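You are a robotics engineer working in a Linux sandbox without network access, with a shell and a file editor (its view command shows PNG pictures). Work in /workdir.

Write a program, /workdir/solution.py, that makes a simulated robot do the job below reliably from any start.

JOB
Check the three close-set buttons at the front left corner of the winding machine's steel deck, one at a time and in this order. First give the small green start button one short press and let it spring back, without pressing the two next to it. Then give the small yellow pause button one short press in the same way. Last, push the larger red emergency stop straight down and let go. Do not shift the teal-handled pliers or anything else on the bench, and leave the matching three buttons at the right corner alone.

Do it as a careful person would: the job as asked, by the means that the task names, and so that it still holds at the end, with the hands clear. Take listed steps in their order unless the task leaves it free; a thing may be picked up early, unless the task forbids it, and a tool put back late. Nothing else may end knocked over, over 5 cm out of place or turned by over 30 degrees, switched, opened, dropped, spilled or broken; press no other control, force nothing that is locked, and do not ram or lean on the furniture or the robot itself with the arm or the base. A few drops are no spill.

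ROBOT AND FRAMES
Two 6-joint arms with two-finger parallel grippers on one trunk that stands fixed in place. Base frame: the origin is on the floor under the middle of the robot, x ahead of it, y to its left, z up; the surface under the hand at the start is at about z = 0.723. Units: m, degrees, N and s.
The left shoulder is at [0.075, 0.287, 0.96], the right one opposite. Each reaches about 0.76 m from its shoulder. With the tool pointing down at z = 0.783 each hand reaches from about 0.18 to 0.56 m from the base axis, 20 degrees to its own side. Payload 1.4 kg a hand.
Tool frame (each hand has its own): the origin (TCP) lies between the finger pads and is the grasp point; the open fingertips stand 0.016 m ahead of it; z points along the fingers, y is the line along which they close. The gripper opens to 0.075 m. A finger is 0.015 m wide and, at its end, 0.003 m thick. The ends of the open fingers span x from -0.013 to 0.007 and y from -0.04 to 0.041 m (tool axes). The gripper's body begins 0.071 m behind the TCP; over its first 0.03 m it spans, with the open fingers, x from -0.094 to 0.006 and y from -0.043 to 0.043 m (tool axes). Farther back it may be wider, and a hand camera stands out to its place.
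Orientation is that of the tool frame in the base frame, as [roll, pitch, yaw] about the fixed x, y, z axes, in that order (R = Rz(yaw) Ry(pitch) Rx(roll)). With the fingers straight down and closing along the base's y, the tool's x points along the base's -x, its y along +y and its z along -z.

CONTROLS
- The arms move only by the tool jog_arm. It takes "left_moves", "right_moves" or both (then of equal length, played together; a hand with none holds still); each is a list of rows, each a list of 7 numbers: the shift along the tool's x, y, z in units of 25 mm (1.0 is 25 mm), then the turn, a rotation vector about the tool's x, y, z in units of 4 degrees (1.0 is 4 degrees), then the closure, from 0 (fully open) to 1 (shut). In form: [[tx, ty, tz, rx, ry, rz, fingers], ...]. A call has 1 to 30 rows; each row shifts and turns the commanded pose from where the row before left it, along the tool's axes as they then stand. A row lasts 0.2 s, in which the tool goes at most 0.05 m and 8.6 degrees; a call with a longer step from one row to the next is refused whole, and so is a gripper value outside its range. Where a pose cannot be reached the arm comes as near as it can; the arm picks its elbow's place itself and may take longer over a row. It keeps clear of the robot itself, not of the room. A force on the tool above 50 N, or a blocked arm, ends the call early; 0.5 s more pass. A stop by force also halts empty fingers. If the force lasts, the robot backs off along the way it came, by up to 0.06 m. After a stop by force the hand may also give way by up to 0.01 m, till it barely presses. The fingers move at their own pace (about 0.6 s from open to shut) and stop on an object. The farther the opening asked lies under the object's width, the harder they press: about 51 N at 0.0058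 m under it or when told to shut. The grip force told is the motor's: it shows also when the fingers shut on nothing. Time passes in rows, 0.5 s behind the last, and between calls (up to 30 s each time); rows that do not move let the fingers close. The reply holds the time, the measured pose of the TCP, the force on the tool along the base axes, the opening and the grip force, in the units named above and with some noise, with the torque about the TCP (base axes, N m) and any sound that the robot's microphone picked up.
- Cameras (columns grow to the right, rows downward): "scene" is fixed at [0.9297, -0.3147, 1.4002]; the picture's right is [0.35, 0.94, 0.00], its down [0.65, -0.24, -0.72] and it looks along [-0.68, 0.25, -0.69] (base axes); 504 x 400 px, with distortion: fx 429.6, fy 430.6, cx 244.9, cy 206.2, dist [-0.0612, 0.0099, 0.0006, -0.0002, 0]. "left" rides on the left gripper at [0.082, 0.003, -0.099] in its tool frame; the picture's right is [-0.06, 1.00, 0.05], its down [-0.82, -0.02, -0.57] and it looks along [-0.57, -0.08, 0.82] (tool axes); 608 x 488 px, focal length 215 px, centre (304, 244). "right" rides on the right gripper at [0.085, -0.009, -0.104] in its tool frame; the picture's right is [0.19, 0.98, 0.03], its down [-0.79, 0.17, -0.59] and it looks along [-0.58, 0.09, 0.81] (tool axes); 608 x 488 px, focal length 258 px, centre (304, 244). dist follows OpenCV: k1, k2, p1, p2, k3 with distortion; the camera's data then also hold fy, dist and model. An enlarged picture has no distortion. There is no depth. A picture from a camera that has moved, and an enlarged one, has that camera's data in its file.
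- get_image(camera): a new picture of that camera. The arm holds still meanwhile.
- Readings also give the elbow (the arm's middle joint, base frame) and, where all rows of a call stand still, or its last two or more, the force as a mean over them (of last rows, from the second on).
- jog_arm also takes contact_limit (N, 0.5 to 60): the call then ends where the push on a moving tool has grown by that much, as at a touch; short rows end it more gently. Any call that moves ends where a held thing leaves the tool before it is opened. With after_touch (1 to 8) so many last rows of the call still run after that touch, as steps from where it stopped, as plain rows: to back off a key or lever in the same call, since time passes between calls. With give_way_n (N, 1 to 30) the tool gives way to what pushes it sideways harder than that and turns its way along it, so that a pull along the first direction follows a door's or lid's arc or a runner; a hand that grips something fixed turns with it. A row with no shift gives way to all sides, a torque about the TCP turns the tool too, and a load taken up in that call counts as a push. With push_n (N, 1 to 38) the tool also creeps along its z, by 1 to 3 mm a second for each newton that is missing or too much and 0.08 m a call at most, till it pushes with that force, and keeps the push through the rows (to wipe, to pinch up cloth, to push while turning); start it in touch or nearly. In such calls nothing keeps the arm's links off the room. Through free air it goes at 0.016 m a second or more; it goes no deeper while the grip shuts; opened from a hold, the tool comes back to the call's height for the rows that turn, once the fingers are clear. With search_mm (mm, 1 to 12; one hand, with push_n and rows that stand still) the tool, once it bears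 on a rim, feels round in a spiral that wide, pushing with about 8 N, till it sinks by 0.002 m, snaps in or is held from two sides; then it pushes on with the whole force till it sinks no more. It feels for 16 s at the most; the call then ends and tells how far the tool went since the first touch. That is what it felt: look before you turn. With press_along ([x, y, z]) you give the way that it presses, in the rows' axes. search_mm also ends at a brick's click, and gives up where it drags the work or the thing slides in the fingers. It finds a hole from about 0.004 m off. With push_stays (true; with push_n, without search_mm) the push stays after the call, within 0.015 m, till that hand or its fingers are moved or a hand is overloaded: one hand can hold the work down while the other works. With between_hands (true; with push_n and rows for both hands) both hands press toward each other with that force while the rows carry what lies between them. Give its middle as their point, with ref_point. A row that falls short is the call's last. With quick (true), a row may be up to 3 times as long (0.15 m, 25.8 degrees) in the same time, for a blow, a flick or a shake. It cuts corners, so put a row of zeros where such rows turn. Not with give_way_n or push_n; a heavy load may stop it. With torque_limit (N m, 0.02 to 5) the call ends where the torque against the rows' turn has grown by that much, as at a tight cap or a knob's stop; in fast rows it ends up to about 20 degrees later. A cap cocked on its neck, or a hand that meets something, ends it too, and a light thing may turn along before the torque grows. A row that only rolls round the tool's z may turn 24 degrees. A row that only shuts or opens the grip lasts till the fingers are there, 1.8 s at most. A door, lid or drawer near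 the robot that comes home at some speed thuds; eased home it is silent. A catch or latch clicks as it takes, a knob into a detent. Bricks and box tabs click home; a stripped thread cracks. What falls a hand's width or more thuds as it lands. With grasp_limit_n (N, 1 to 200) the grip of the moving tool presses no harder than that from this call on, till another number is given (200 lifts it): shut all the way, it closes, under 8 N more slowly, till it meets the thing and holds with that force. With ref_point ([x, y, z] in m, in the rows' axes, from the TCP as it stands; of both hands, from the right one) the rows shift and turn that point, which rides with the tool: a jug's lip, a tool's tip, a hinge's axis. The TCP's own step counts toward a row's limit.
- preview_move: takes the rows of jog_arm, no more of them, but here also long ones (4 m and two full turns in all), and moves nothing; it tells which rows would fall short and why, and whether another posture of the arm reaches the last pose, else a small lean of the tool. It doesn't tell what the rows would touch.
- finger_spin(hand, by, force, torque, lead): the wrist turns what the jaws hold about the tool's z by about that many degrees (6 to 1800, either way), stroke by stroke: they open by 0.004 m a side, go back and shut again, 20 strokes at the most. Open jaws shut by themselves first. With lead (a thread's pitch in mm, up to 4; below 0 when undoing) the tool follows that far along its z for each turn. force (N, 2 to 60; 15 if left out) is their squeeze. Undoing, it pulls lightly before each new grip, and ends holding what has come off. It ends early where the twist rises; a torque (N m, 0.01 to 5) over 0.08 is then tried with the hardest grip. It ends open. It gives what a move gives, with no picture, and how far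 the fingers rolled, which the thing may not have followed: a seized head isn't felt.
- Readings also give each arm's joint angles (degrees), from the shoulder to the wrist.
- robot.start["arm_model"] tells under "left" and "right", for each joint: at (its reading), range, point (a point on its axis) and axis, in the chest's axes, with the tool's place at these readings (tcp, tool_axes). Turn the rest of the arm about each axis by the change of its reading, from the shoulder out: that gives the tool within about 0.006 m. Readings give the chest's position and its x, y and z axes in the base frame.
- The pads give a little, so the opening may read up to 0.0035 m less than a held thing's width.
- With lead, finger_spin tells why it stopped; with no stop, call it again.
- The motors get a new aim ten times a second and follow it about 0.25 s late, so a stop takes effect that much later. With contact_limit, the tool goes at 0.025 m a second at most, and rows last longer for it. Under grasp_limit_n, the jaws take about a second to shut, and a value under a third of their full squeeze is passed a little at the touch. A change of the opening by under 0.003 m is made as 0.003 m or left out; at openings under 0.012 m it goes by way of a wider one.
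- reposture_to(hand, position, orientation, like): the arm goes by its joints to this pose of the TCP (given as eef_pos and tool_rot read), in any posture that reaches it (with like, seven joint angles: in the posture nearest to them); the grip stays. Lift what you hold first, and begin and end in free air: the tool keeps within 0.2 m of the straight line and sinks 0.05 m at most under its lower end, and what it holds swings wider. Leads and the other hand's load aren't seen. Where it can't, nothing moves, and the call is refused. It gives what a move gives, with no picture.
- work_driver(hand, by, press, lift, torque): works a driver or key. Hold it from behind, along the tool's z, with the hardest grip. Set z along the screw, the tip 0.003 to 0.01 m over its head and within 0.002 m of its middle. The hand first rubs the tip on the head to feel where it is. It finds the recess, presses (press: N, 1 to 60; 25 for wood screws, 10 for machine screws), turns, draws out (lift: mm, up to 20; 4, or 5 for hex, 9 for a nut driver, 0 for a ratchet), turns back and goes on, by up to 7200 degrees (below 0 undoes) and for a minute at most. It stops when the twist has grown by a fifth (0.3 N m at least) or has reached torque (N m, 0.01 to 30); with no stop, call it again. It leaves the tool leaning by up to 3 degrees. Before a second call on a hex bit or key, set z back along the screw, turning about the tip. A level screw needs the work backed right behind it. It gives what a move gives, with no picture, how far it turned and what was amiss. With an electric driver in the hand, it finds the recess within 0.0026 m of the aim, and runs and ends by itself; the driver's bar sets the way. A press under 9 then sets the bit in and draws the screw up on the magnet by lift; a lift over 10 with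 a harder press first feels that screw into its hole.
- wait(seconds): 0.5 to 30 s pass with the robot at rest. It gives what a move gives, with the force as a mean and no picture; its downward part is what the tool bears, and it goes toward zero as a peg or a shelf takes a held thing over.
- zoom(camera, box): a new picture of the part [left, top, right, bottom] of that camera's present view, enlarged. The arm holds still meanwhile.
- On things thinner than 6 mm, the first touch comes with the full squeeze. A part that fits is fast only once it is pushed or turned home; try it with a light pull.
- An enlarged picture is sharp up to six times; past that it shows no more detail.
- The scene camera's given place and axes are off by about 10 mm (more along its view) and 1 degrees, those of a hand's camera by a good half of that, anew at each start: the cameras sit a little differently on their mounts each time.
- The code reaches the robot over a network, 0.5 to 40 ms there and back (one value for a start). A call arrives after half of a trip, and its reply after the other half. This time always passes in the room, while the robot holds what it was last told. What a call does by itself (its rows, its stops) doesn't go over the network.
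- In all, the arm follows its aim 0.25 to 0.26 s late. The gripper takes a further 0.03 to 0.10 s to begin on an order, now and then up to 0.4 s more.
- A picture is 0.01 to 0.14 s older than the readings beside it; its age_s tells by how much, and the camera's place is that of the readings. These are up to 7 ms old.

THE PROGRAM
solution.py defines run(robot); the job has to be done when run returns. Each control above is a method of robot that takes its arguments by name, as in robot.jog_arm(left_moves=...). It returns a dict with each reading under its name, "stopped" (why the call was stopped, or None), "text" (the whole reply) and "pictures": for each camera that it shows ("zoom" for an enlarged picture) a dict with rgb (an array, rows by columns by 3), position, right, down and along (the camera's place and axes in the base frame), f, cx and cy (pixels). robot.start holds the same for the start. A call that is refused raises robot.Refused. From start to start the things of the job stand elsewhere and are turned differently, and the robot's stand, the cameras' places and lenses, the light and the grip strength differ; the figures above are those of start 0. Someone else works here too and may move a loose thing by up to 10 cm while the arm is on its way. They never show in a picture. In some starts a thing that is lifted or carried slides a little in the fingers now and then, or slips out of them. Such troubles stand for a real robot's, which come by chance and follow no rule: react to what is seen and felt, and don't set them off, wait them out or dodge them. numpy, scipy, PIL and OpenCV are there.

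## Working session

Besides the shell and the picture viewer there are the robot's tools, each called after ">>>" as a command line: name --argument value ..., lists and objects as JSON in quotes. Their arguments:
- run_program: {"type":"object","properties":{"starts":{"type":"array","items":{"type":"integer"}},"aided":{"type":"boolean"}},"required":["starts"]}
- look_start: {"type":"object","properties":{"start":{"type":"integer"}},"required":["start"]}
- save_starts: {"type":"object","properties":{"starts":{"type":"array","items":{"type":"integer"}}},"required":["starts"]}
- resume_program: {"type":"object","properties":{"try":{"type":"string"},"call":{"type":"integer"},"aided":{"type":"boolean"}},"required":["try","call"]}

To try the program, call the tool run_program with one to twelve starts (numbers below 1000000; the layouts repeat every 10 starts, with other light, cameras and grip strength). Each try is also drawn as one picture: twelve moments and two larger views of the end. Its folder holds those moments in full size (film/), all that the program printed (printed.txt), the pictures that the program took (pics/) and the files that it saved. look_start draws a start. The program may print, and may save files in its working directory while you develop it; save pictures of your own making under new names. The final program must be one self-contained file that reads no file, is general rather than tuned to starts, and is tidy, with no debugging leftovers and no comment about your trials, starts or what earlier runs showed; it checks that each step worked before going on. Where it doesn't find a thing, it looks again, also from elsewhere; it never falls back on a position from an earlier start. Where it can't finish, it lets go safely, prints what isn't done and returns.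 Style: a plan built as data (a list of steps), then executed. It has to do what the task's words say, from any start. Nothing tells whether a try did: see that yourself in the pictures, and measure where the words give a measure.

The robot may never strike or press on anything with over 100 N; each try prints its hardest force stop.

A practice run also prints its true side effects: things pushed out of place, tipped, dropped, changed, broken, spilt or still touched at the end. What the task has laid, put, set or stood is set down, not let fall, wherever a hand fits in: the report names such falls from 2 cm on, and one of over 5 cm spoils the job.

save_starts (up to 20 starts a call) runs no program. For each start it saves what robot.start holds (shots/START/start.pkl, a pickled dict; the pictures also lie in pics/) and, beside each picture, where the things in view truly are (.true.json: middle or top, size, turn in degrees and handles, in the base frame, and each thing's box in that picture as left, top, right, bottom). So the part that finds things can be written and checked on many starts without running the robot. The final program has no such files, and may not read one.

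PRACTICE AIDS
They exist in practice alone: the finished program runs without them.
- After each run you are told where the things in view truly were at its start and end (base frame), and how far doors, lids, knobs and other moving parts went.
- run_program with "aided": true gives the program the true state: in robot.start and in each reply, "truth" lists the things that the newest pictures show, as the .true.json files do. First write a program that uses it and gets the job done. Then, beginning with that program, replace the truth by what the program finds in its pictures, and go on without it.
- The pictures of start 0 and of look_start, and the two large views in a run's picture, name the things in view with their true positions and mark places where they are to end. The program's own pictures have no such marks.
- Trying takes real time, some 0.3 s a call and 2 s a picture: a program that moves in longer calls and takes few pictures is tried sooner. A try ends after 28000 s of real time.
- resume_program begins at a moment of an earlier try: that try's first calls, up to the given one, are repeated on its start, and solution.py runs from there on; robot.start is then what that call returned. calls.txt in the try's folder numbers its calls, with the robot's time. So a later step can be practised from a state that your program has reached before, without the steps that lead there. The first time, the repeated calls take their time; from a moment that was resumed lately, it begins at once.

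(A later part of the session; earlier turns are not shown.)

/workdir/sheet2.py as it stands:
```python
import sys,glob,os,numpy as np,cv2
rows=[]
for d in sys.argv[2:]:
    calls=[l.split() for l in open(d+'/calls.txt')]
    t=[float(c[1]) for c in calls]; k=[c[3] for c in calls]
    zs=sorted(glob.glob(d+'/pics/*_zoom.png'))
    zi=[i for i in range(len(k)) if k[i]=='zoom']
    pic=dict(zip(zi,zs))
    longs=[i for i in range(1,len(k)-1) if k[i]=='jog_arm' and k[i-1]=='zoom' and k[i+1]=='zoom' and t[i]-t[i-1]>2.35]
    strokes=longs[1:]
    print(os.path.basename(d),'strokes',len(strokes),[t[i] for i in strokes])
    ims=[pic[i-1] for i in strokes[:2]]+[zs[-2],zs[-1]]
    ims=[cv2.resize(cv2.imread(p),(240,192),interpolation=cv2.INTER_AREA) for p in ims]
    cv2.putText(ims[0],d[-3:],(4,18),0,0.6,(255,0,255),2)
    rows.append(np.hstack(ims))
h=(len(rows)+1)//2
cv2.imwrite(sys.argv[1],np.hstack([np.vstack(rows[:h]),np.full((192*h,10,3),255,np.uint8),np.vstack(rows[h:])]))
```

View /tmp/sheet200.png

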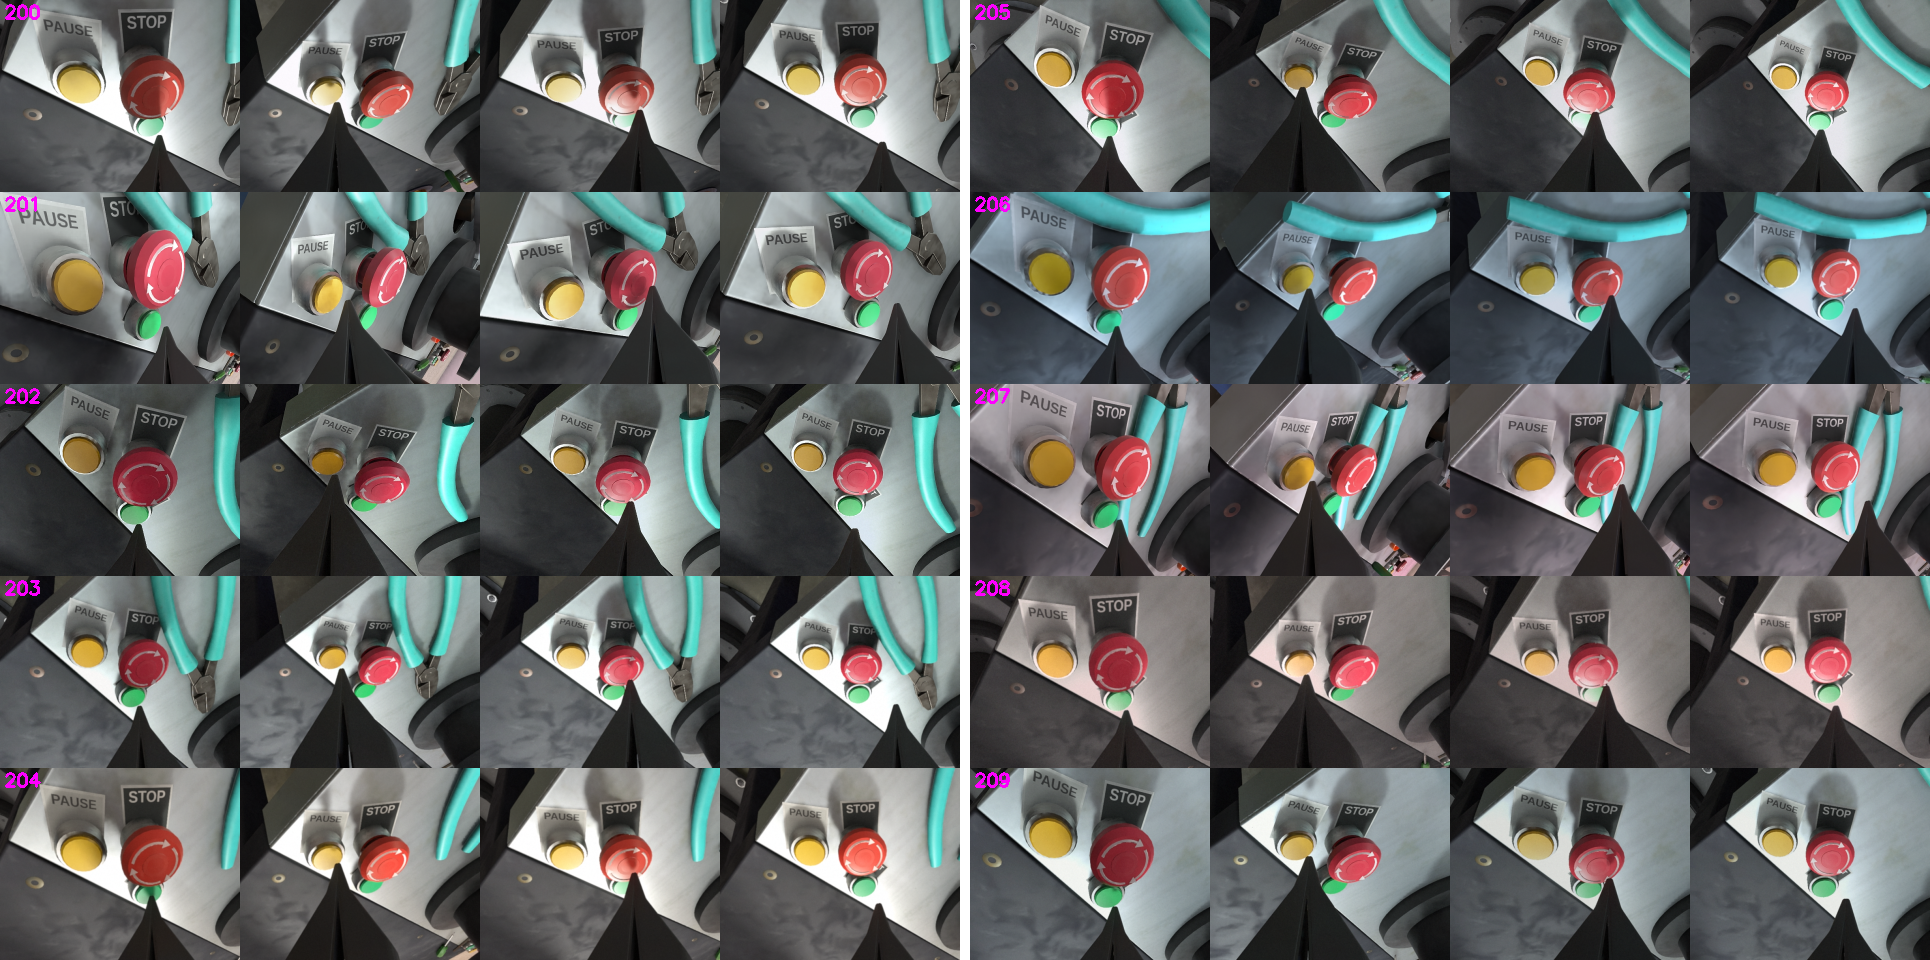

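>>> run_program --starts '[48310,771201,9052,365413,120974,58825,640036,233347,907718,15669]'

```text
start 48310: the program ran to its end; ended at 42 s after 41 calls; force stops 0; side effects: none; picture: runs/013_start48310/film.png
truly, at the start (base frame, m): left start button middle [0.463, -0.099, 0.732], slid to -0.0 (shut 0.0, open 0.004); left pause button middle [0.467, -0.044, 0.732], slid to -0.0 (shut 0.0, open 0.004); left emergency stop middle [0.49, -0.073, 0.741], slid to -0.0 (shut 0.0, open 0.005); cutting pliers middle [0.556, -0.1, 0.728], turned -130.0 degrees; wound stator middle [0.523, -0.261, 0.858], turned 127.0 degrees; left emergency stop head middle [0.49, -0.073, 0.746], turned to -0.0 degrees (shut 0.0, open 45.0); grey spool stand middle [0.523, -0.287, 0.77], turned -95.0 degrees; copper wire reel middle [0.308, -0.464, 0.776], turned 123.0 degrees; small green screwdriver middle [0.419, -0.43, 0.782], turned -14.0 degrees; cutting pliers handle middle [0.572, -0.114, 0.728], turned to -0.0 degrees (shut 0.0, open -28.0); orange wedge dish middle [0.51, -0.438, 0.728], turned -95.0 degrees
truly, at the end (base frame, m): left start button middle [0.463, -0.099, 0.732], slid to -0.0 (shut 0.0, open 0.004); left pause button middle [0.467, -0.044, 0.732], slid to -0.0 (shut 0.0, open 0.004); left emergency stop middle [0.49, -0.073, 0.737], slid to 0.0046 (shut 0.0, open 0.005); cutting pliers middle [0.556, -0.1, 0.728], turned -130.0 degrees; left emergency stop head middle [0.49, -0.073, 0.741], turned to -0.0 degrees (shut 0.0, open 45.0); wound stator middle [0.523, -0.261, 0.858], turned 127.0 degrees; copper wire reel middle [0.308, -0.464, 0.776], turned 123.0 degrees; small green screwdriver middle [0.419, -0.43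, 0.782], turned -14.0 degrees; cutting pliers handle middle [0.572, -0.114, 0.728], turned to -0.0 degrees (shut 0.0, open -28.0); grey spool stand middle [0.523, -0.287, 0.77], turned -95.0 degrees; long hex key middle [0.414, -0.528, 0.725], turned -152.0 degrees; orange wedge dish middle [0.51, -0.438, 0.728], turned -95.0 degrees; right start button middle [0.421, -0.553, 0.732], slid to -0.0 (shut 0.0, open 0.004); right emergency stop head middle [0.443, -0.582, 0.746], turned to -0.0 degrees (shut 0.0, open 45.0); right emergency stop middle [0.443, -0.582, 0.741], slid to -0.0 (shut 0.0, open 0.005); rusty wound stator middle [0.505, -0.551, 0.781], turned -163.0 degrees
truly, parts that move: left start button slides from 0 (shut) to 4 (open) mm: -0 at the start, -0 to -0 on the way, -0 at the end; left pause button slides from 0 (shut) to 4 (open) mm: -0 at the start, -0 to -0 on the way, -0 at the end; left emergency stop slides from 0 (shut) to 5 (open) mm: -0 at the start, -0 to 4.6 on the way, 4.6 at the end; left emergency stop head turns from 0 (shut) to 45 (open) degrees: -0 at the start, -0 to -0 on the way, -0 at the end; cutting pliers handle turns from 0 (shut) to -28 (open) degrees: -0 at the start, -0 to -0 on the way, -0 at the end; right start button slides from 0 (shut) to 4 (open) mm: -0 at the start, -0 to -0 on the way, -0 at the end; right emergency stop head turns from 0 (shut) to 45 (open) degrees: -0 at the start, -0 to -0 on the way, -0 at the end; right emergency stop slides from 0 (shut) to 5 (open) mm: -0 at the start, -0 to -0 on the way, -0 at the end
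Done.

start 771201: the program ran to its end; ended at 47 s after 44 calls; force stops 1, the hardest at 50 N; side effects: none; picture: runs/013_start771201/film.png
truly, at the start (base frame, m): left start button middle [0.649, -0.039, 0.83], slid to -0.0 (shut 0.0, open 0.004); left pause button middle [0.641, 0.023, 0.83], slid to -0.0 (shut 0.0, open 0.004); left emergency stop middle [0.673, -0.003, 0.84], slid to -0.0 (shut 0.0, open 0.005); cutting pliers middle [0.717, 0.0, 0.825], turned -86.0 degrees; dark paint tin middle [0.577, -0.251, 0.926], turned -97.0 degrees; insulation sheet middle [0.565, -0.26, 1.037], its own corners [[0.483, -0.211, 1.034], [0.537, -0.351, 1.034], [0.647, -0.309, 1.034], [0.593, -0.169, 1.036]], 100% lying open; paint tin lid middle [0.577, -0.251, 1.035], turned -97.0 degrees; small green screwdriver middle [0.647, -0.408, 0.828], turned 119.0 degrees; left emergency stop head middle [0.673, -0.003, 0.845], turned to -0.0 degrees (shut 0.0, open 45.0)
truly, at the end (base frame, m): left start button middle [0.649, -0.039, 0.83], slid to -0.0 (shut 0.0, open 0.004); left pause button middle [0.641, 0.023, 0.83], slid to -0.0 (shut 0.0, open 0.004); left emergency stop middle [0.673, -0.003, 0.835], slid to 0.0052 (shut 0.0, open 0.005); cutting pliers middle [0.717, 0.0, 0.825], turned -86.0 degrees; left emergency stop head middle [0.673, -0.003, 0.84], turned to -0.0 degrees (shut 0.0, open 45.0); cutting pliers handle middle [0.74, 0.001, 0.825], turned to -0.0 degrees (shut 0.0, open -28.0); dark paint tin middle [0.577, -0.251, 0.926], turned -97.0 degrees; insulation sheet middle [0.565, -0.26, 1.037], its own corners [[0.483, -0.211, 1.034], [0.537, -0.351, 1.034], [0.647, -0.309, 1.034], [0.593, -0.169,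 1.036]], 100% lying open; paint tin lid middle [0.577, -0.251, 1.035], turned -97.0 degrees; wound stator middle [0.751, -0.203, 0.971], turned 137.0 degrees; grey spool stand middle [0.756, -0.232, 0.873], turned -84.0 degrees; small green screwdriver middle [0.647, -0.408, 0.828], turned 119.0 degrees; left wire guide carriage middle [0.938, -0.124, 0.884], slid to 0.0 (shut 0.0, open 0.032)
truly, parts that move: left start button slides from 0 (shut) to 4 (open) mm: -0 at the start, -0 to -0 on the way, -0 at the end; left pause button slides from 0 (shut) to 4 (open) mm: -0 at the start, -0 to -0 on the way, -0 at the end; left emergency stop slides from 0 (shut) to 5 (open) mm: -0 at the start, -0 to 5.2 on the way, 5.2 at the end; left emergency stop head turns from 0 (shut) to 45 (open) degrees: -0 at the start, -0 to -0 on the way, -0 at the end; cutting pliers handle turns from 0 (shut) to -28 (open) degrees: -0 at the start, -0 to -0 on the way, -0 at the end; left wire guide carriage slides from 0 (shut) to 32 (open) mm: 0 at the start, 0 to 0 on the way, 0 at the end; left chuck screw turns from 0 (shut) to 360 (open) degrees: 0 at the start, 0 to 0 on the way, 0 at the end; left chuck turns from 0 (shut) to 360 (open) degrees: -0 at the start, -0 to 21.8 on the way, 21.8 at the end
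Done.

start 9052: the program ran to its end; ended at 44 s after 45 calls; force stops 0; side effects: none; picture: runs/013_start9052/film.png
truly, at the start (base frame, m): left start button middle [0.433, -0.038, 0.713], slid to -0.0 (shut 0.0, open 0.004); left pause button middle [0.439, 0.017, 0.713], slid to -0.0 (shut 0.0, open 0.004); left emergency stop middle [0.461, -0.012, 0.722], slid to -0.0 (shut 0.0, open 0.005); cutting pliers middle [0.53, -0.04, 0.709], turned 77.0 degrees; wound stator middle [0.488, -0.197, 0.835], turned 125.0 degrees; grey spool stand middle [0.487, -0.222, 0.75], turned -96.0 degrees; left emergency stop head middle [0.461, -0.012, 0.726], turned to -0.0 degrees (shut 0.0, open 45.0); cutting pliers handle middle [0.51, -0.035, 0.708], turned to -0.0 degrees (shut 0.0, open -28.0); small green screwdriver middle [0.369, -0.373, 0.711], turned 46.0 degrees; orange wedge dish middle [0.47, -0.37, 0.709], turned -96.0 degrees; left wire guide carriage middle [0.662, -0.166, 0.76], slid to 0.0 (shut 0.0, open 0.028); long hex key middle [0.412, -0.452, 0.706], turned 165.0 degrees; short hex key middle [0.461, -0.434, 0.705], turned 168.0 degrees; right start button middle [0.38, -0.48, 0.713], slid to -0.0 (shut 0.0, open 0.004); slot liner clump middle [0.655, -0.372, 0.875], turned -93.0 degrees; shiny stator middle [0.697, -0.169, 0.807], turned -85.0 degrees
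truly, at the end (base frame, m): left start button middle [0.433, -0.038, 0.713], slid to -0.0 (shut 0.0, open 0.004); left pause button middle [0.439, 0.017, 0.713], slid to -0.0 (shut 0.0, open 0.004); left emergency stop middle [0.461, -0.012, 0.717], slid to 0.0045 (shut 0.0, open 0.005); cutting pliers middle [0.53, -0.04, 0.709], turned 77.0 degrees; wound stator middle [0.488, -0.197, 0.835], turned 125.0 degrees; left emergency stop head middle [0.461, -0.012, 0.721], turned to -0.0 degrees (shut 0.0, open 45.0); cutting pliers handle middle [0.51, -0.035, 0.708], turned to -0.0 degrees (shut 0.0, open -28.0); grey spool stand middle [0.487, -0.222, 0.75], turned -96.0 degrees; small green screwdriver middle [0.369, -0.373, 0.711], turned 46.0 degrees; orange wedge dish middle [0.47, -0.37, 0.709], turned -96.0 degrees; long hex key middle [0.412, -0.452, 0.706], turned 165.0 degrees; right start button middle [0.38, -0.48, 0.713], slid to -0.0 (shut 0.0, open 0.004); short hex key middle [0.461, -0.434, 0.705], turned 168.0 degrees; rusty wound stator middle [0.462, -0.481, 0.76], turned -165.0 degrees; right emergency stop head middle [0.401, -0.509, 0.726], turned to -0.0 degrees (shut 0.0, open 45.0); right emergency stop middle [0.401, -0.509, 0.722], slid to -0.0 (shut 0.0, open 0.005)
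truly, parts that move: left start button slides from 0 (shut) to 4 (open) mm: -0 at the start, -0 to -0 on the way, -0 at the end; left pause button slides from 0 (shut) to 4 (open) mm: -0 at the start, -0 to -0 on the way, -0 at the end; left emergency stop slides from 0 (shut) to 5 (open) mm: -0 at the start, -0 to 4.5 on the way, 4.5 at the end; left emergency stop head turns from 0 (shut) to 45 (open) degrees: -0 at the start, -0 to -0 on the way, -0 at the end; cutting pliers handle turns from 0 (shut) to -28 (open) degrees: -0 at the start, -0 to -0 on the way, -0 at the end; left wire guide carriage slides from 0 (shut) to 28 (open) mm: 0 at the start, 0 to 0 on the way, 0 at the end; right start button slides from 0 (shut) to 4 (open) mm: -0 at the start, -0 to -0 on the way, -0 at the end; right emergency stop head turns from 0 (shut) to 45 (open) degrees: -0 at the start, -0 to -0 on the way, -0 at the end
Done.

start 365413: the program ran to its end; ended at 43 s after 41 calls; force stops 0; side effects: none; picture: runs/013_start365413/film.png
truly, at the start (base frame, m): left start button middle [0.514, 0.001, 0.721], slid to -0.0 (shut 0.0, open 0.004); left pause button middle [0.511, 0.056, 0.721], slid to -0.0 (shut 0.0, open 0.004); left emergency stop middle [0.538, 0.03, 0.73], slid to -0.0 (shut 0.0, open 0.005); cutting pliers middle [0.578, 0.013, 0.717], turned -103.0 degrees; wound stator middle [0.594, -0.15, 0.845], turned 134.0 degrees; left emergency stop head middle [0.538, 0.03, 0.734], turned to -0.0 degrees (shut 0.0, open 45.0); grey spool stand middle [0.597, -0.175, 0.759], turned -87.0 degrees; cutting pliers handle middle [0.598, 0.008, 0.717], turned to -0.0 degrees (shut 0.0, open -28.0); small green screwdriver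 middle [0.492, -0.315, 0.719], turned 88.0 degrees; orange wedge dish middle [0.604, -0.326, 0.717], turned -87.0 degrees
truly, at the end (base frame, m): left start button middle [0.514, 0.001, 0.721], slid to -0.0 (shut 0.0, open 0.004); left pause button middle [0.511, 0.056, 0.721], slid to -0.0 (shut 0.0, open 0.004); left emergency stop middle [0.538, 0.03, 0.726], slid to 0.0045 (shut 0.0, open 0.005); cutting pliers middle [0.578, 0.013, 0.717], turned -103.0 degrees; left emergency stop head middle [0.538, 0.03, 0.73], turned to -0.0 degrees (shut 0.0, open 45.0); cutting pliers handle middle [0.598, 0.008, 0.717], turned to -0.0 degrees (shut 0.0, open -28.0); wound stator middle [0.594, -0.15, 0.845], turned 134.0 degrees; grey spool stand middle [0.597, -0.175, 0.759], turned -87.0 degrees; small green screwdriver middle [0.492, -0.315, 0.719], turned 88.0 degrees; orange wedge dish middle [0.604, -0.326, 0.717], turned -87.0 degrees; left wire guide carriage middle [0.763, -0.091, 0.769], slid to 0.0 (shut 0.0, open 0.028); long hex key middle [0.558, -0.42, 0.714], turned -170.0 degrees; right start button middle [0.532, -0.45, 0.721], slid to -0.0 (shut 0.0, open 0.004); shiny stator middle [0.798, -0.089, 0.817], turned -76.0 degrees; left chuck middle [0.798, -0.089, 0.76], turned to -0.0 degrees (shut 0.0, open 360.0)
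truly, parts that move: left start button slides from 0 (shut) to 4 (open) mm: -0 at the start, -0 to -0 on the way, -0 at the end; left pause button slides from 0 (shut) to 4 (open) mm: -0 at the start, -0 to -0 on the way, -0 at the end; left emergency stop slides from 0 (shut) to 5 (open) mm: -0 at the start, -0 to 4.5 on the way, 4.5 at the end; left emergency stop head turns from 0 (shut) to 45 (open) degrees: -0 at the start, -0 to -0 on the way, -0 at the end; cutting pliers handle turns from 0 (shut) to -28 (open) degrees: -0 at the start, -0 to -0 on the way, -0 at the end; right start button slides from 0 (shut) to 4 (open) mm: -0 at the start, -0 to -0 on the way, -0 at the end; left wire guide carriage slides from 0 (shut) to 28 (open) mm: 0 at the start, 0 to 0 on the way, 0 at the end; left chuck turns from 0 (shut) to 360 (open) degrees: 0 at the start, 0 to 0 on the way, -0 at the end
Done.

start 120974: the program ran to its end; ended at 43 s after 41 calls; force stops 0; side effects: none; picture: runs/013_start120974/film.png
truly, at the start (base frame, m): left start button middle [0.448, -0.103, 0.755], slid to -0.0 (shut 0.0, open 0.004); left pause button middle [0.453, -0.046, 0.755], slid to -0.0 (shut 0.0, open 0.004); left emergency stop middle [0.476, -0.075, 0.764], slid to -0.0 (shut 0.0, open 0.005); cutting pliers middle [0.588, -0.101, 0.75], turned 44.0 degrees; wound stator middle [0.509, -0.266, 0.882], turned 126.0 degrees; left emergency stop head middle [0.476, -0.075, 0.768], turned to -0.0 degrees (shut 0.0, open 45.0); grey spool stand middle [0.508, -0.293, 0.793], turned -95.0 degrees; cutting pliers handle middle [0.573, -0.086, 0.75], turned to -0.0 degrees (shut 0.0, open -28.0); small green screwdriver middle [0.388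, -0.442, 0.752], turned 50.0 degrees; orange wedge dish middle [0.495, -0.447, 0.751], turned -95.0 degrees; left wire guide carriage middle [0.689, -0.23, 0.804], slid to 0.0 (shut 0.0, open 0.029)
truly, at the end (base frame, m): left start button middle [0.448, -0.103, 0.755], slid to -0.0 (shut 0.0, open 0.004); left pause button middle [0.453, -0.046, 0.755], slid to -0.0 (shut 0.0, open 0.004); left emergency stop middle [0.476, -0.075, 0.759], slid to 0.0047 (shut 0.0, open 0.005); cutting pliers middle [0.588, -0.101, 0.75], turned 44.0 degrees; left emergency stop head middle [0.476, -0.075, 0.763], turned to -0.0 degrees (shut 0.0, open 45.0); wound stator middle [0.509, -0.266, 0.882], turned 126.0 degrees; cutting pliers handle middle [0.573, -0.086, 0.75], turned to -0.0 degrees (shut 0.0, open -28.0); grey spool stand middle [0.508, -0.293, 0.793], turned -95.0 degrees; small green screwdriver middle [0.388, -0.442, 0.752], turned 50.0 degrees; orange wedge dish middle [0.495, -0.447, 0.751], turned -95.0 degrees; long hex key middle [0.421, -0.539, 0.747], turned -148.0 degrees; right start button middle [0.405, -0.563, 0.755], slid to -0.0 (shut 0.0, open 0.004); slot liner middle [0.664, -0.417, 0.94], turned -81.0 degrees; right emergency stop head middle [0.427, -0.593, 0.768], turned to -0.0 degrees (shut 0.0, open 45.0); rusty wound stator middle [0.49, -0.562, 0.804], turned -164.0 degrees; right emergency stop middle [0.427, -0.593, 0.764], slid to -0.0 (shut 0.0, open 0.005)
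truly, parts that move: left start button slides from 0 (shut) to 4 (open) mm: -0 at the start, -0 to -0 on the way, -0 at the end; left pause button slides from 0 (shut) to 4 (open) mm: -0 at the start, -0 to -0 on the way, -0 at the end; left emergency stop slides from 0 (shut) to 5 (open) mm: -0 at the start, -0 to 4.7 on the way, 4.7 at the end; left emergency stop head turns from 0 (shut) to 45 (open) degrees: -0 at the start, -0 to 0.1 on the way, -0 at the end; cutting pliers handle turns from 0 (shut) to -28 (open) degrees: -0 at the start, -0 to -0 on the way, -0 at the end; left wire guide carriage slides from 0 (shut) to 29 (open) mm: 0 at the start, 0 to 0 on the way, 0 at the end; right start button slides from 0 (shut) to 4 (open) mm: -0 at the start, -0 to -0 on the way, -0 at the end; right emergency stop head turns from 0 (shut) to 45 (open) degrees: -0 at the start, -0 to -0 on the way, -0 at the end
Done.

start 58825: the program ran to its end; ended at 42 s after 43 calls; force stops 0; side effects: none; picture: runs/013_start58825/film.png
truly, at the start (base frame, m): left start button middle [0.441, -0.002, 0.719], slid to -0.0 (shut 0.0, open 0.004); left pause button middle [0.442, 0.053, 0.719], slid to -0.0 (shut 0.0, open 0.004); cutting pliers middle [0.536, 0.012, 0.715], turned -78.0 degrees; wound stator middle [0.51, -0.156, 0.842], turned 130.0 degrees; grey spool stand middle [0.511, -0.182, 0.756], turned -91.0 degrees; left emergency stop head middle [0.467, 0.026, 0.732], turned to -0.0 degrees (shut 0.0, open 45.0); small green screwdriver middle [0.393, -0.312, 0.717], turned 82.0 degrees; cutting pliers handle middle [0.556, 0.016, 0.714], turned to -0.0 degrees (shut 0.0, open -28.0); orange wedge dish middle [0.507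, -0.332, 0.715], turned -91.0 degrees; slot liner middle [0.668, -0.292, 0.899], turned -78.0 degrees; long hex key middle [0.45, -0.417, 0.712], turned -165.0 degrees; left wire guide carriage middle [0.682, -0.11, 0.766], slid to 0.0 (shut 0.0, open 0.028); slot liner middle [0.692, -0.287, 0.899], turned -71.0 degrees; slot liner middle [0.67, -0.335, 0.899], turned -95.0 degrees; right start button middle [0.427, -0.449, 0.719], slid to -0.0 (shut 0.0, open 0.004); slot liner clump middle [0.693, -0.317, 0.882], turned -88.0 degrees
truly, at the end (base frame, m): left start button middle [0.441, -0.002, 0.719], slid to -0.0 (shut 0.0, open 0.004); left pause button middle [0.442, 0.053, 0.719], slid to -0.0 (shut 0.0, open 0.004); left emergency stop middle [0.467, 0.026, 0.723], slid to 0.0045 (shut 0.0, open 0.005); cutting pliers middle [0.536, 0.012, 0.715], turned -78.0 degrees; left emergency stop head middle [0.467, 0.026, 0.727], turned to -0.0 degrees (shut 0.0, open 45.0); wound stator middle [0.51, -0.156, 0.842], turned 130.0 degrees; small green screwdriver middle [0.393, -0.312, 0.717], turned 82.0 degrees; cutting pliers handle middle [0.556, 0.016, 0.714], turned to -0.0 degrees (shut 0.0, open -28.0); grey spool stand middle [0.511, -0.182, 0.756], turned -91.0 degrees; orange wedge dish middle [0.507, -0.332, 0.715], turned -91.0 degrees; long hex key middle [0.45, -0.417, 0.712], turned -165.0 degrees; right start button middle [0.427, -0.449, 0.719], slid to -0.0 (shut 0.0, open 0.004); slot liner middle [0.668, -0.292, 0.899], turned -78.0 degrees; right emergency stop head middle [0.451, -0.476, 0.732], turned to -0.0 degrees (shut 0.0, open 45.0); rusty wound stator middle [0.509, -0.443, 0.766], turned -160.0 degrees; slot liner middle [0.67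, -0.335, 0.899], turned -95.0 degrees
truly, parts that move: left start button slides from 0 (shut) to 4 (open) mm: -0 at the start, -0 to -0 on the way, -0 at the end; left pause button slides from 0 (shut) to 4 (open) mm: -0 at the start, -0 to -0 on the way, -0 at the end; left emergency stop head turns from 0 (shut) to 45 (open) degrees: -0 at the start, -0 to -0 on the way, -0 at the end; cutting pliers handle turns from 0 (shut) to -28 (open) degrees: -0 at the start, -0 to -0 on the way, -0 at the end; left wire guide carriage slides from 0 (shut) to 28 (open) mm: 0 at the start, 0 to 0 on the way, 0 at the end; right start button slides from 0 (shut) to 4 (open) mm: -0 at the start, -0 to -0 on the way, -0 at the end; left emergency stop slides from 0 (shut) to 5 (open) mm: -0 at the start, -0 to 4.5 on the way, 4.5 at the end; right emergency stop head turns from 0 (shut) to 45 (open) degrees: -0 at the start, -0 to -0 on the way, -0 at the end
Done.

start 640036: the program ran to its end; ended at 44 s after 41 calls; force stops 0; side effects: none; picture: runs/013_start640036/film.png
truly, at the start (base frame, m): left start button middle [0.557, -0.036, 0.824], slid to -0.0 (shut 0.0, open 0.004); left pause button middle [0.558, 0.027, 0.824], slid to -0.0 (shut 0.0, open 0.004); left emergency stop middle [0.586, -0.004, 0.834], slid to -0.0 (shut 0.0, open 0.005); cutting pliers middle [0.656, -0.013, 0.819], turned -51.0 degrees; small green screwdriver middle [0.542, -0.399, 0.822], turned 102.0 degrees; grey spool stand middle [0.637, -0.243, 0.866], turned -91.0 degrees; wound stator middle [0.636, -0.213, 0.965], turned 130.0 degrees; orange wedge dish middle [0.632, -0.414, 0.819], turned -91.0 degrees; long hex key middle [0.594, -0.507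, 0.815], turned -175.0 degrees; right start button middle [0.54, -0.549, 0.824], slid to -0.0 (shut 0.0, open 0.004); short hex key middle [0.642, -0.492, 0.814], turned 167.0 degrees; right emergency stop head middle [0.567, -0.58, 0.838], turned to -0.0 degrees (shut 0.0, open 45.0); right emergency stop middle [0.567, -0.58, 0.834], slid to -0.0 (shut 0.0, open 0.005); rusty wound stator middle [0.634, -0.542, 0.878], turned -160.0 degrees; left emergency stop head middle [0.586, -0.004, 0.838], turned to -0.0 degrees (shut 0.0, open 45.0); cutting pliers handle middle [0.674, 0.001, 0.818], turned to -0.0 degrees (shut 0.0, open -28.0)
truly, at the end (base frame, m): left start button middle [0.557, -0.036, 0.824], slid to -0.0 (shut 0.0, open 0.004); left pause button middle [0.558, 0.027, 0.824], slid to -0.0 (shut 0.0, open 0.004); left emergency stop middle [0.586, -0.004, 0.829], slid to 0.0052 (shut 0.0, open 0.005); cutting pliers middle [0.656, -0.013, 0.819], turned -51.0 degrees; small green screwdriver middle [0.542, -0.399, 0.822], turned 102.0 degrees; left emergency stop head middle [0.586, -0.004, 0.833], turned to -0.0 degrees (shut 0.0, open 45.0); grey spool stand middle [0.637, -0.243, 0.866], turned -91.0 degrees; wound stator middle [0.636, -0.213, 0.965], turned 130.0 degrees; orange wedge dish middle [0.632, -0.414, 0.819], turned -91.0 degrees; cutting pliers handle middle [0.674, 0.001, 0.818], turned to -0.0 degrees (shut 0.0, open -28.0); long hex key middle [0.594, -0.507, 0.815], turned -175.0 degrees; right start button middle [0.54, -0.549, 0.824], slid to -0.0 (shut 0.0, open 0.004); short hex key middle [0.642, -0.492, 0.814], turned 167.0 degrees; right emergency stop head middle [0.567, -0.58, 0.838], turned to -0.0 degrees (shut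 0.0, open 45.0); right emergency stop middle [0.567, -0.58, 0.834], slid to -0.0 (shut 0.0, open 0.005); rusty wound stator middle [0.634, -0.542, 0.878], turned -160.0 degrees
truly, parts that move: left start button slides from 0 (shut) to 4 (open) mm: -0 at the start, -0 to -0 on the way, -0 at the end; left pause button slides from 0 (shut) to 4 (open) mm: -0 at the start, -0 to -0 on the way, -0 at the end; left emergency stop slides from 0 (shut) to 5 (open) mm: -0 at the start, -0 to 5.2 on the way, 5.2 at the end; right start button slides from 0 (shut) to 4 (open) mm: -0 at the start, -0 to -0 on the way, -0 at the end; right emergency stop head turns from 0 (shut) to 45 (open) degrees: -0 at the start, -0 to -0 on the way, -0 at the end; right emergency stop slides from 0 (shut) to 5 (open) mm: -0 at the start, -0 to -0 on the way, -0 at the end; left emergency stop head turns from 0 (shut) to 45 (open) degrees: -0 at the start, -0 to -0 on the way, -0 at the end; cutting pliers handle turns from 0 (shut) to -28 (open) degrees: -0 at the start, -0 to -0 on the way, -0 at the end
Done.

start 233347: the program ran to its end; ended at 42 s after 38 calls; force stops 0; side effects: none; picture: runs/013_start233347/film.png
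truly, at the start (base frame, m): left start button middle [0.6, -0.043, 0.835], slid to -0.0 (shut 0.0, open 0.004); left pause button middle [0.605, 0.019, 0.835], slid to -0.0 (shut 0.0, open 0.004); left emergency stop middle [0.631, -0.014, 0.845], slid to -0.0 (shut 0.0, open 0.005); cutting pliers middle [0.678, -0.053, 0.83], turned 44.0 degrees; funnel middle [0.432, -0.416, 0.891], turned 62.0 degrees; small green screwdriver middle [0.547, -0.404, 0.899], turned -16.0 degrees; grey spool stand middle [0.665, -0.254, 0.877], turned -95.0 degrees; orange wedge dish middle [0.65, -0.424, 0.83], turned -95.0 degrees; wound stator middle [0.666, -0.224, 0.975], turned 126.0 degrees; right start button middle [0.55, -0.551, 0.835], slid to -0.0 (shut 0.0, open 0.004); long hex key middle [0.609, -0.524, 0.827], turned 157.0 degrees; right emergency stop head middle [0.574, -0.584, 0.85], turned to -0.0 degrees (shut 0.0, open 45.0); right pause button middle [0.539, -0.613, 0.835], slid to -0.0 (shut 0.0, open 0.004); rusty wound stator middle [0.643, -0.55, 0.889], turned -164.0 degrees; left emergency stop head middle [0.631, -0.014, 0.85], turned to -0.0 degrees (shut 0.0, open 45.0); cutting pliers handle middle [0.662, -0.035, 0.83], turned to -0.0 degrees (shut 0.0, open -28.0)
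truly, at the end (base frame, m): left start button middle [0.6, -0.043, 0.835], slid to -0.0 (shut 0.0, open 0.004); left pause button middle [0.605, 0.019, 0.835], slid to -0.0 (shut 0.0, open 0.004); left emergency stop middle [0.631, -0.014, 0.84], slid to 0.0051 (shut 0.0, open 0.005); cutting pliers middle [0.678, -0.053, 0.83], turned 44.0 degrees; funnel middle [0.432, -0.416, 0.891], turned 62.0 degrees; small green screwdriver middle [0.547, -0.404, 0.899], turned -16.0 degrees; left emergency stop head middle [0.631, -0.014, 0.845], turned to -0.0 degrees (shut 0.0, open 45.0); cutting pliers handle middle [0.662, -0.035, 0.83], turned to -0.0 degrees (shut 0.0, open -28.0); grey spool stand middle [0.665, -0.254, 0.877], turned -95.0 degrees; orange wedge dish middle [0.65, -0.424, 0.83], turned -95.0 degrees; wound stator middle [0.666, -0.224, 0.975], turned 126.0 degrees; right start button middle [0.55, -0.551, 0.835], slid to -0.0 (shut 0.0, open 0.004); long hex key middle [0.609, -0.524, 0.827], turned 157.0 degrees; right emergency stop head middle [0.574, -0.584, 0.85], turned to -0.0 degrees (shut 0.0, open 45.0); right pause button middle [0.539, -0.613, 0.835], slid to -0.0 (shut 0.0, open 0.004); rusty wound stator middle [0.643, -0.55, 0.889], turned -164.0 degrees
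truly, parts that move: left start button slides from 0 (shut) to 4 (open) mm: -0 at the start, -0 to -0 on the way, -0 at the end; left pause button slides from 0 (shut) to 4 (open) mm: -0 at the start, -0 to -0 on the way, -0 at the end; left emergency stop slides from 0 (shut) to 5 (open) mm: -0 at the start, -0 to 5.4 on the way, 5.1 at the end; right start button slides from 0 (shut) to 4 (open) mm: -0 at the start, -0 to -0 on the way, -0 at the end; right emergency stop head turns from 0 (shut) to 45 (open) degrees: -0 at the start, -0 to -0 on the way, -0 at the end; right pause button slides from 0 (shut) to 4 (open) mm: -0 at the start, -0 to -0 on the way, -0 at the end; left emergency stop head turns from 0 (shut) to 45 (open) degrees: -0 at the start, -0 to -0 on the way, -0 at the end; cutting pliers handle turns from 0 (shut) to -28 (open) degrees: -0 at the start, -0 to -0 on the way, -0 at the end
Done.

start 907718: the program ran to its end; ended at 42 s after 39 calls; force stops 0; side effects: none; picture: runs/013_start907718/film.png
truly, at the start (base frame, m): left start button middle [0.469, -0.064, 0.722], slid to -0.0 (shut 0.0, open 0.004); left pause button middle [0.47, -0.009, 0.722], slid to -0.0 (shut 0.0, open 0.004); left emergency stop middle [0.494, -0.036, 0.731], slid to -0.0 (shut 0.0, open 0.005); cutting pliers middle [0.606, -0.054, 0.718], turned 90.0 degrees; wound stator middle [0.538, -0.22, 0.846], turned 130.0 degrees; left emergency stop head middle [0.494, -0.036, 0.735], turned to -0.0 degrees (shut 0.0, open 45.0); grey spool stand middle [0.539, -0.245, 0.76], turned -91.0 degrees; cutting pliers handle middle [0.585, -0.053, 0.718], turned to -0.0 degrees (shut 0.0, open -28.0); small green screwdriver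 middle [0.426, -0.435, 0.721], turned 72.0 degrees; orange wedge dish middle [0.535, -0.396, 0.718], turned -91.0 degrees
truly, at the end (base frame, m): left start button middle [0.469, -0.064, 0.722], slid to -0.0 (shut 0.0, open 0.004); left pause button middle [0.47, -0.009, 0.722], slid to -0.0 (shut 0.0, open 0.004); left emergency stop middle [0.494, -0.036, 0.727], slid to 0.0045 (shut 0.0, open 0.005); cutting pliers middle [0.606, -0.054, 0.718], turned 90.0 degrees; left emergency stop head middle [0.494, -0.036, 0.731], turned to -0.0 degrees (shut 0.0, open 45.0); wound stator middle [0.538, -0.22, 0.846], turned 130.0 degrees; cutting pliers handle middle [0.585, -0.053, 0.718], turned to -0.0 degrees (shut 0.0, open -28.0); grey spool stand middle [0.539, -0.245, 0.76], turned -91.0 degrees; small green screwdriver middle [0.426, -0.435, 0.721], turned 72.0 degrees; orange wedge dish middle [0.535, -0.396, 0.718], turned -91.0 degrees; right start button middle [0.454, -0.514, 0.722], slid to -0.0 (shut 0.0, open 0.004); long hex key middle [0.501, -0.477, 0.715], turned -175.0 degrees; short hex key middle [0.531, -0.461, 0.714], turned 173.0 degrees; slot liner middle [0.696, -0.356, 0.904], turned -78.0 degrees; right emergency stop head middle [0.478, -0.541, 0.735], turned to -0.0 degrees (shut 0.0, open 45.0); right emergency stop middle [0.478, -0.541, 0.731], slid to -0.0 (shut 0.0, open 0.005)
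truly, parts that move: left start button slides from 0 (shut) to 4 (open) mm: -0 at the start, -0 to -0 on the way, -0 at the end; left pause button slides from 0 (shut) to 4 (open) mm: -0 at the start, -0 to -0 on the way, -0 at the end; left emergency stop slides from 0 (shut) to 5 (open) mm: -0 at the start, -0 to 4.7 on the way, 4.5 at the end; left emergency stop head turns from 0 (shut) to 45 (open) degrees: -0 at the start, -0 to 0.1 on the way, -0 at the end; cutting pliers handle turns from 0 (shut) to -28 (open) degrees: -0 at the start, -0 to -0 on the way, -0 at the end; right start button slides from 0 (shut) to 4 (open) mm: -0 at the start, -0 to -0 on the way, -0 at the end; right emergency stop head turns from 0 (shut) to 45 (open) degrees: -0 at the start, -0 to -0 on the way, -0 at the end; right emergency stop slides from 0 (shut) to 5 (open) mm: -0 at the start, -0 to -0 on the way, -0 at the end
Done.

start 15669: the program ran to its end; ended at 46 s after 44 calls; force stops 0; side effects: none; picture: runs/013_start15669/film.png
truly, at the start (base frame, m): left start button middle [0.472, -0.074, 0.711], slid to -0.0 (shut 0.0, open 0.004); left pause button middle [0.473, -0.02, 0.711], slid to -0.0 (shut 0.0, open 0.004); left emergency stop middle [0.497, -0.047, 0.72], slid to -0.0 (shut 0.0, open 0.005); cutting pliers middle [0.595, -0.052, 0.707], turned -87.0 degrees; wound stator middle [0.539, -0.228, 0.833], turned 130.0 degrees; left emergency stop head middle [0.497, -0.047, 0.724], turned to -0.0 degrees (shut 0.0, open 45.0); grey spool stand middle [0.54, -0.253, 0.748], turned -92.0 degrees; cutting pliers handle middle [0.615, -0.051, 0.707], turned to -0.0 degrees (shut 0.0, open -28.0); small green screwdriver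 middle [0.436, -0.406, 0.71], turned 75.0 degrees
truly, at the end (base frame, m): left start button middle [0.472, -0.074, 0.711], slid to -0.0 (shut 0.0, open 0.004); left pause button middle [0.473, -0.02, 0.711], slid to -0.0 (shut 0.0, open 0.004); left emergency stop middle [0.497, -0.047, 0.716], slid to 0.0045 (shut 0.0, open 0.005); cutting pliers middle [0.595, -0.052, 0.707], turned -87.0 degrees; left emergency stop head middle [0.497, -0.047, 0.72], turned to -0.0 degrees (shut 0.0, open 45.0); wound stator middle [0.539, -0.228, 0.833], turned 130.0 degrees; cutting pliers handle middle [0.615, -0.051, 0.707], turned to -0.0 degrees (shut 0.0, open -28.0); grey spool stand middle [0.54, -0.253, 0.748], turned -92.0 degrees; small green screwdriver middle [0.436, -0.406, 0.71], turned 75.0 degrees; orange wedge dish middle [0.552, -0.401, 0.707], turned -94.0 degrees; right start button middle [0.455, -0.517, 0.711], slid to -0.0 (shut 0.0, open 0.004); long hex key middle [0.501, -0.481, 0.704], turned -175.0 degrees; short hex key middle [0.502, -0.489, 0.703], turned -149.0 degrees; left wire guide carriage middle [0.709, -0.183, 0.758], slid to 0.0 (shut 0.0, open 0.028); right emergency stop head middle [0.478, -0.544, 0.724], turned to -0.0 degrees (shut 0.0, open 45.0); slot liner middle [0.693, -0.404, 0.892], turned -96.0 degrees
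truly, parts that move: left start button slides from 0 (shut) to 4 (open) mm: -0 at the start, -0 to -0 on the way, -0 at the end; left pause button slides from 0 (shut) to 4 (open) mm: -0 at the start, -0 to -0 on the way, -0 at the end; left emergency stop slides from 0 (shut) to 5 (open) mm: -0 at the start, -0 to 4.5 on the way, 4.5 at the end; left emergency stop head turns from 0 (shut) to 45 (open) degrees: -0 at the start, -0 to -0 on the way, -0 at the end; cutting pliers handle turns from 0 (shut) to -28 (open) degrees: -0 at the start, -0 to -0 on the way, -0 at the end; right start button slides from 0 (shut) to 4 (open) mm: -0 at the start, -0 to -0 on the way, -0 at the end; right emergency stop head turns from 0 (shut) to 45 (open) degrees: -0 at the start, -0 to -0 on the way, -0 at the end; left wire guide carriage slides from 0 (shut) to 28 (open) mm: 0 at the start, 0 to 0 on the way, 0 at the end
Done.
```

```bash
cd /workdir && python3 sheet2.py /tmp/sheet13.png runs/013_start* ; for d in runs/013_start*; do echo -n "$(basename $d): "; awk 'BEGIN{p=0}{ if($4=="zoom") printf "z "; else if($4=="get_image") printf "I "; else printf "%.1f ", $2-p; p=$2 } END{print ""}' $d/calls.txt; done
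```

```text
013_start120974 strokes 2 [22.0, 28.1]
013_start15669 strokes 2 [22.7, 31.3]
013_start233347 strokes 2 [21.6, 28.5]
013_start365413 strokes 2 [21.3, 27.4]
013_start48310 strokes 2 [22.2, 28.5]
013_start58825 strokes 2 [22.3, 28.3]
013_start640036 strokes 2 [21.5, 27.9]
013_start771201 strokes 2 [23.4, 31.4]
013_start9052 strokes 2 [21.7, 29.0]
013_start907718 strokes 2 [22.4, 28.6]
013_start120974: I z 1.8 0.9 4.1 2.3 z 1.4 1.3 z 1.9 z 2.5 z 1.7 z 1.4 z 2.6 z 2.0 z 1.4 z 2.6 z 1.9 z 1.6 z 0.8 1.0 1.0 0.9 0.9 0.9 0.9 1.0 2.1 z 2.2 
013_start15669: I z 1.8 0.9 4.1 2.2 z 1.5 1.4 z 1.8 z 2.5 z 1.9 z 1.7 z 2.6 z 2.0 z 1.4 z 1.1 z 1.2 z 2.6 z 1.8 z 1.7 z 0.9 0.9 1.0 0.9 0.9 1.0 0.9 2.0 z 2.2 
013_start233347: I z 1.4 4.1 2.2 z 1.7 1.3 z 1.8 z 2.9 z 1.9 z 1.4 z 2.8 z 2.2 z 1.6 z 2.9 z 1.9 z 1.4 z 0.8 1.0 0.9 0.9 0.9 1.0 1.9 z 2.3 
013_start365413: I z 1.4 0.9 3.8 2.2 z 1.5 1.3 z 1.8 z 2.4 z 1.9 z 1.4 z 2.6 z 2.0 z 1.5 z 2.6 z 2.0 z 1.4 z 0.8 0.9 1.0 1.0 0.9 1.1 1.0 0.9 2.1 z 2.2 
013_start48310: I z 1.8 0.9 4.1 2.3 z 1.4 1.3 z 1.9 z 2.6 z 1.8 z 1.4 z 2.6 z 2.1 z 1.6 z 2.6 z 1.8 z 1.6 z 1.0 z 0.8 0.9 0.9 0.9 1.0 0.9 1.9 z 2.2 
013_start58825: I z 1.6 0.9 3.7 2.1 z 1.5 1.4 z 1.7 z 2.4 z 1.8 z 1.4 z 1.0 z 2.7 z 2.0 z 1.4 z 2.6 z 1.8 z 1.6 z 0.8 0.8 0.9 0.7 0.7 0.7 0.7 0.7 2.1 z 2.1 
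013_start640036: I z 1.7 4.0 2.2 z 1.7 1.3 z 1.8 z 2.7 z 1.9 z 1.4 z 2.6 z 2.1 z 1.6 z 2.7 z 1.8 z 1.4 z 1.1 0.9 0.9 1.0 0.9 1.0 0.9 0.9 1.0 2.1 z 2.3 
013_start771201: I z 1.5 4.1 2.3 z 1.8 1.3 z 1.7 z 3.2 z 1.7 z 1.6 z 1.0 z 2.8 z 2.0 z 1.6 z 1.1 z 3.0 z 1.9 z 1.7 z 0.9 1.1 1.2 1.1 1.2 1.1 1.2 0.8 1.1 z 2.3 
013_start9052: I z 1.6 1.0 4.0 2.1 z 1.3 1.3 z 1.8 z 2.4 z 1.9 z 1.4 z 2.7 z 2.0 z 1.4 z 1.0 z 2.7 z 1.8 z 1.4 z 1.1 z 0.8 0.8 0.7 0.8 0.9 0.8 0.8 0.8 2.1 z 2.3 
013_start907718: I z 1.9 0.9 4.0 2.2 z 1.5 1.3 z 1.7 z 2.5 z 1.8 z 1.5 z 2.7 z 2.0 z 1.4 z 2.7 z 1.8 z 1.6 z 0.8 1.0 0.9 1.0 1.0 0.9 1.9 z 2.1 
```

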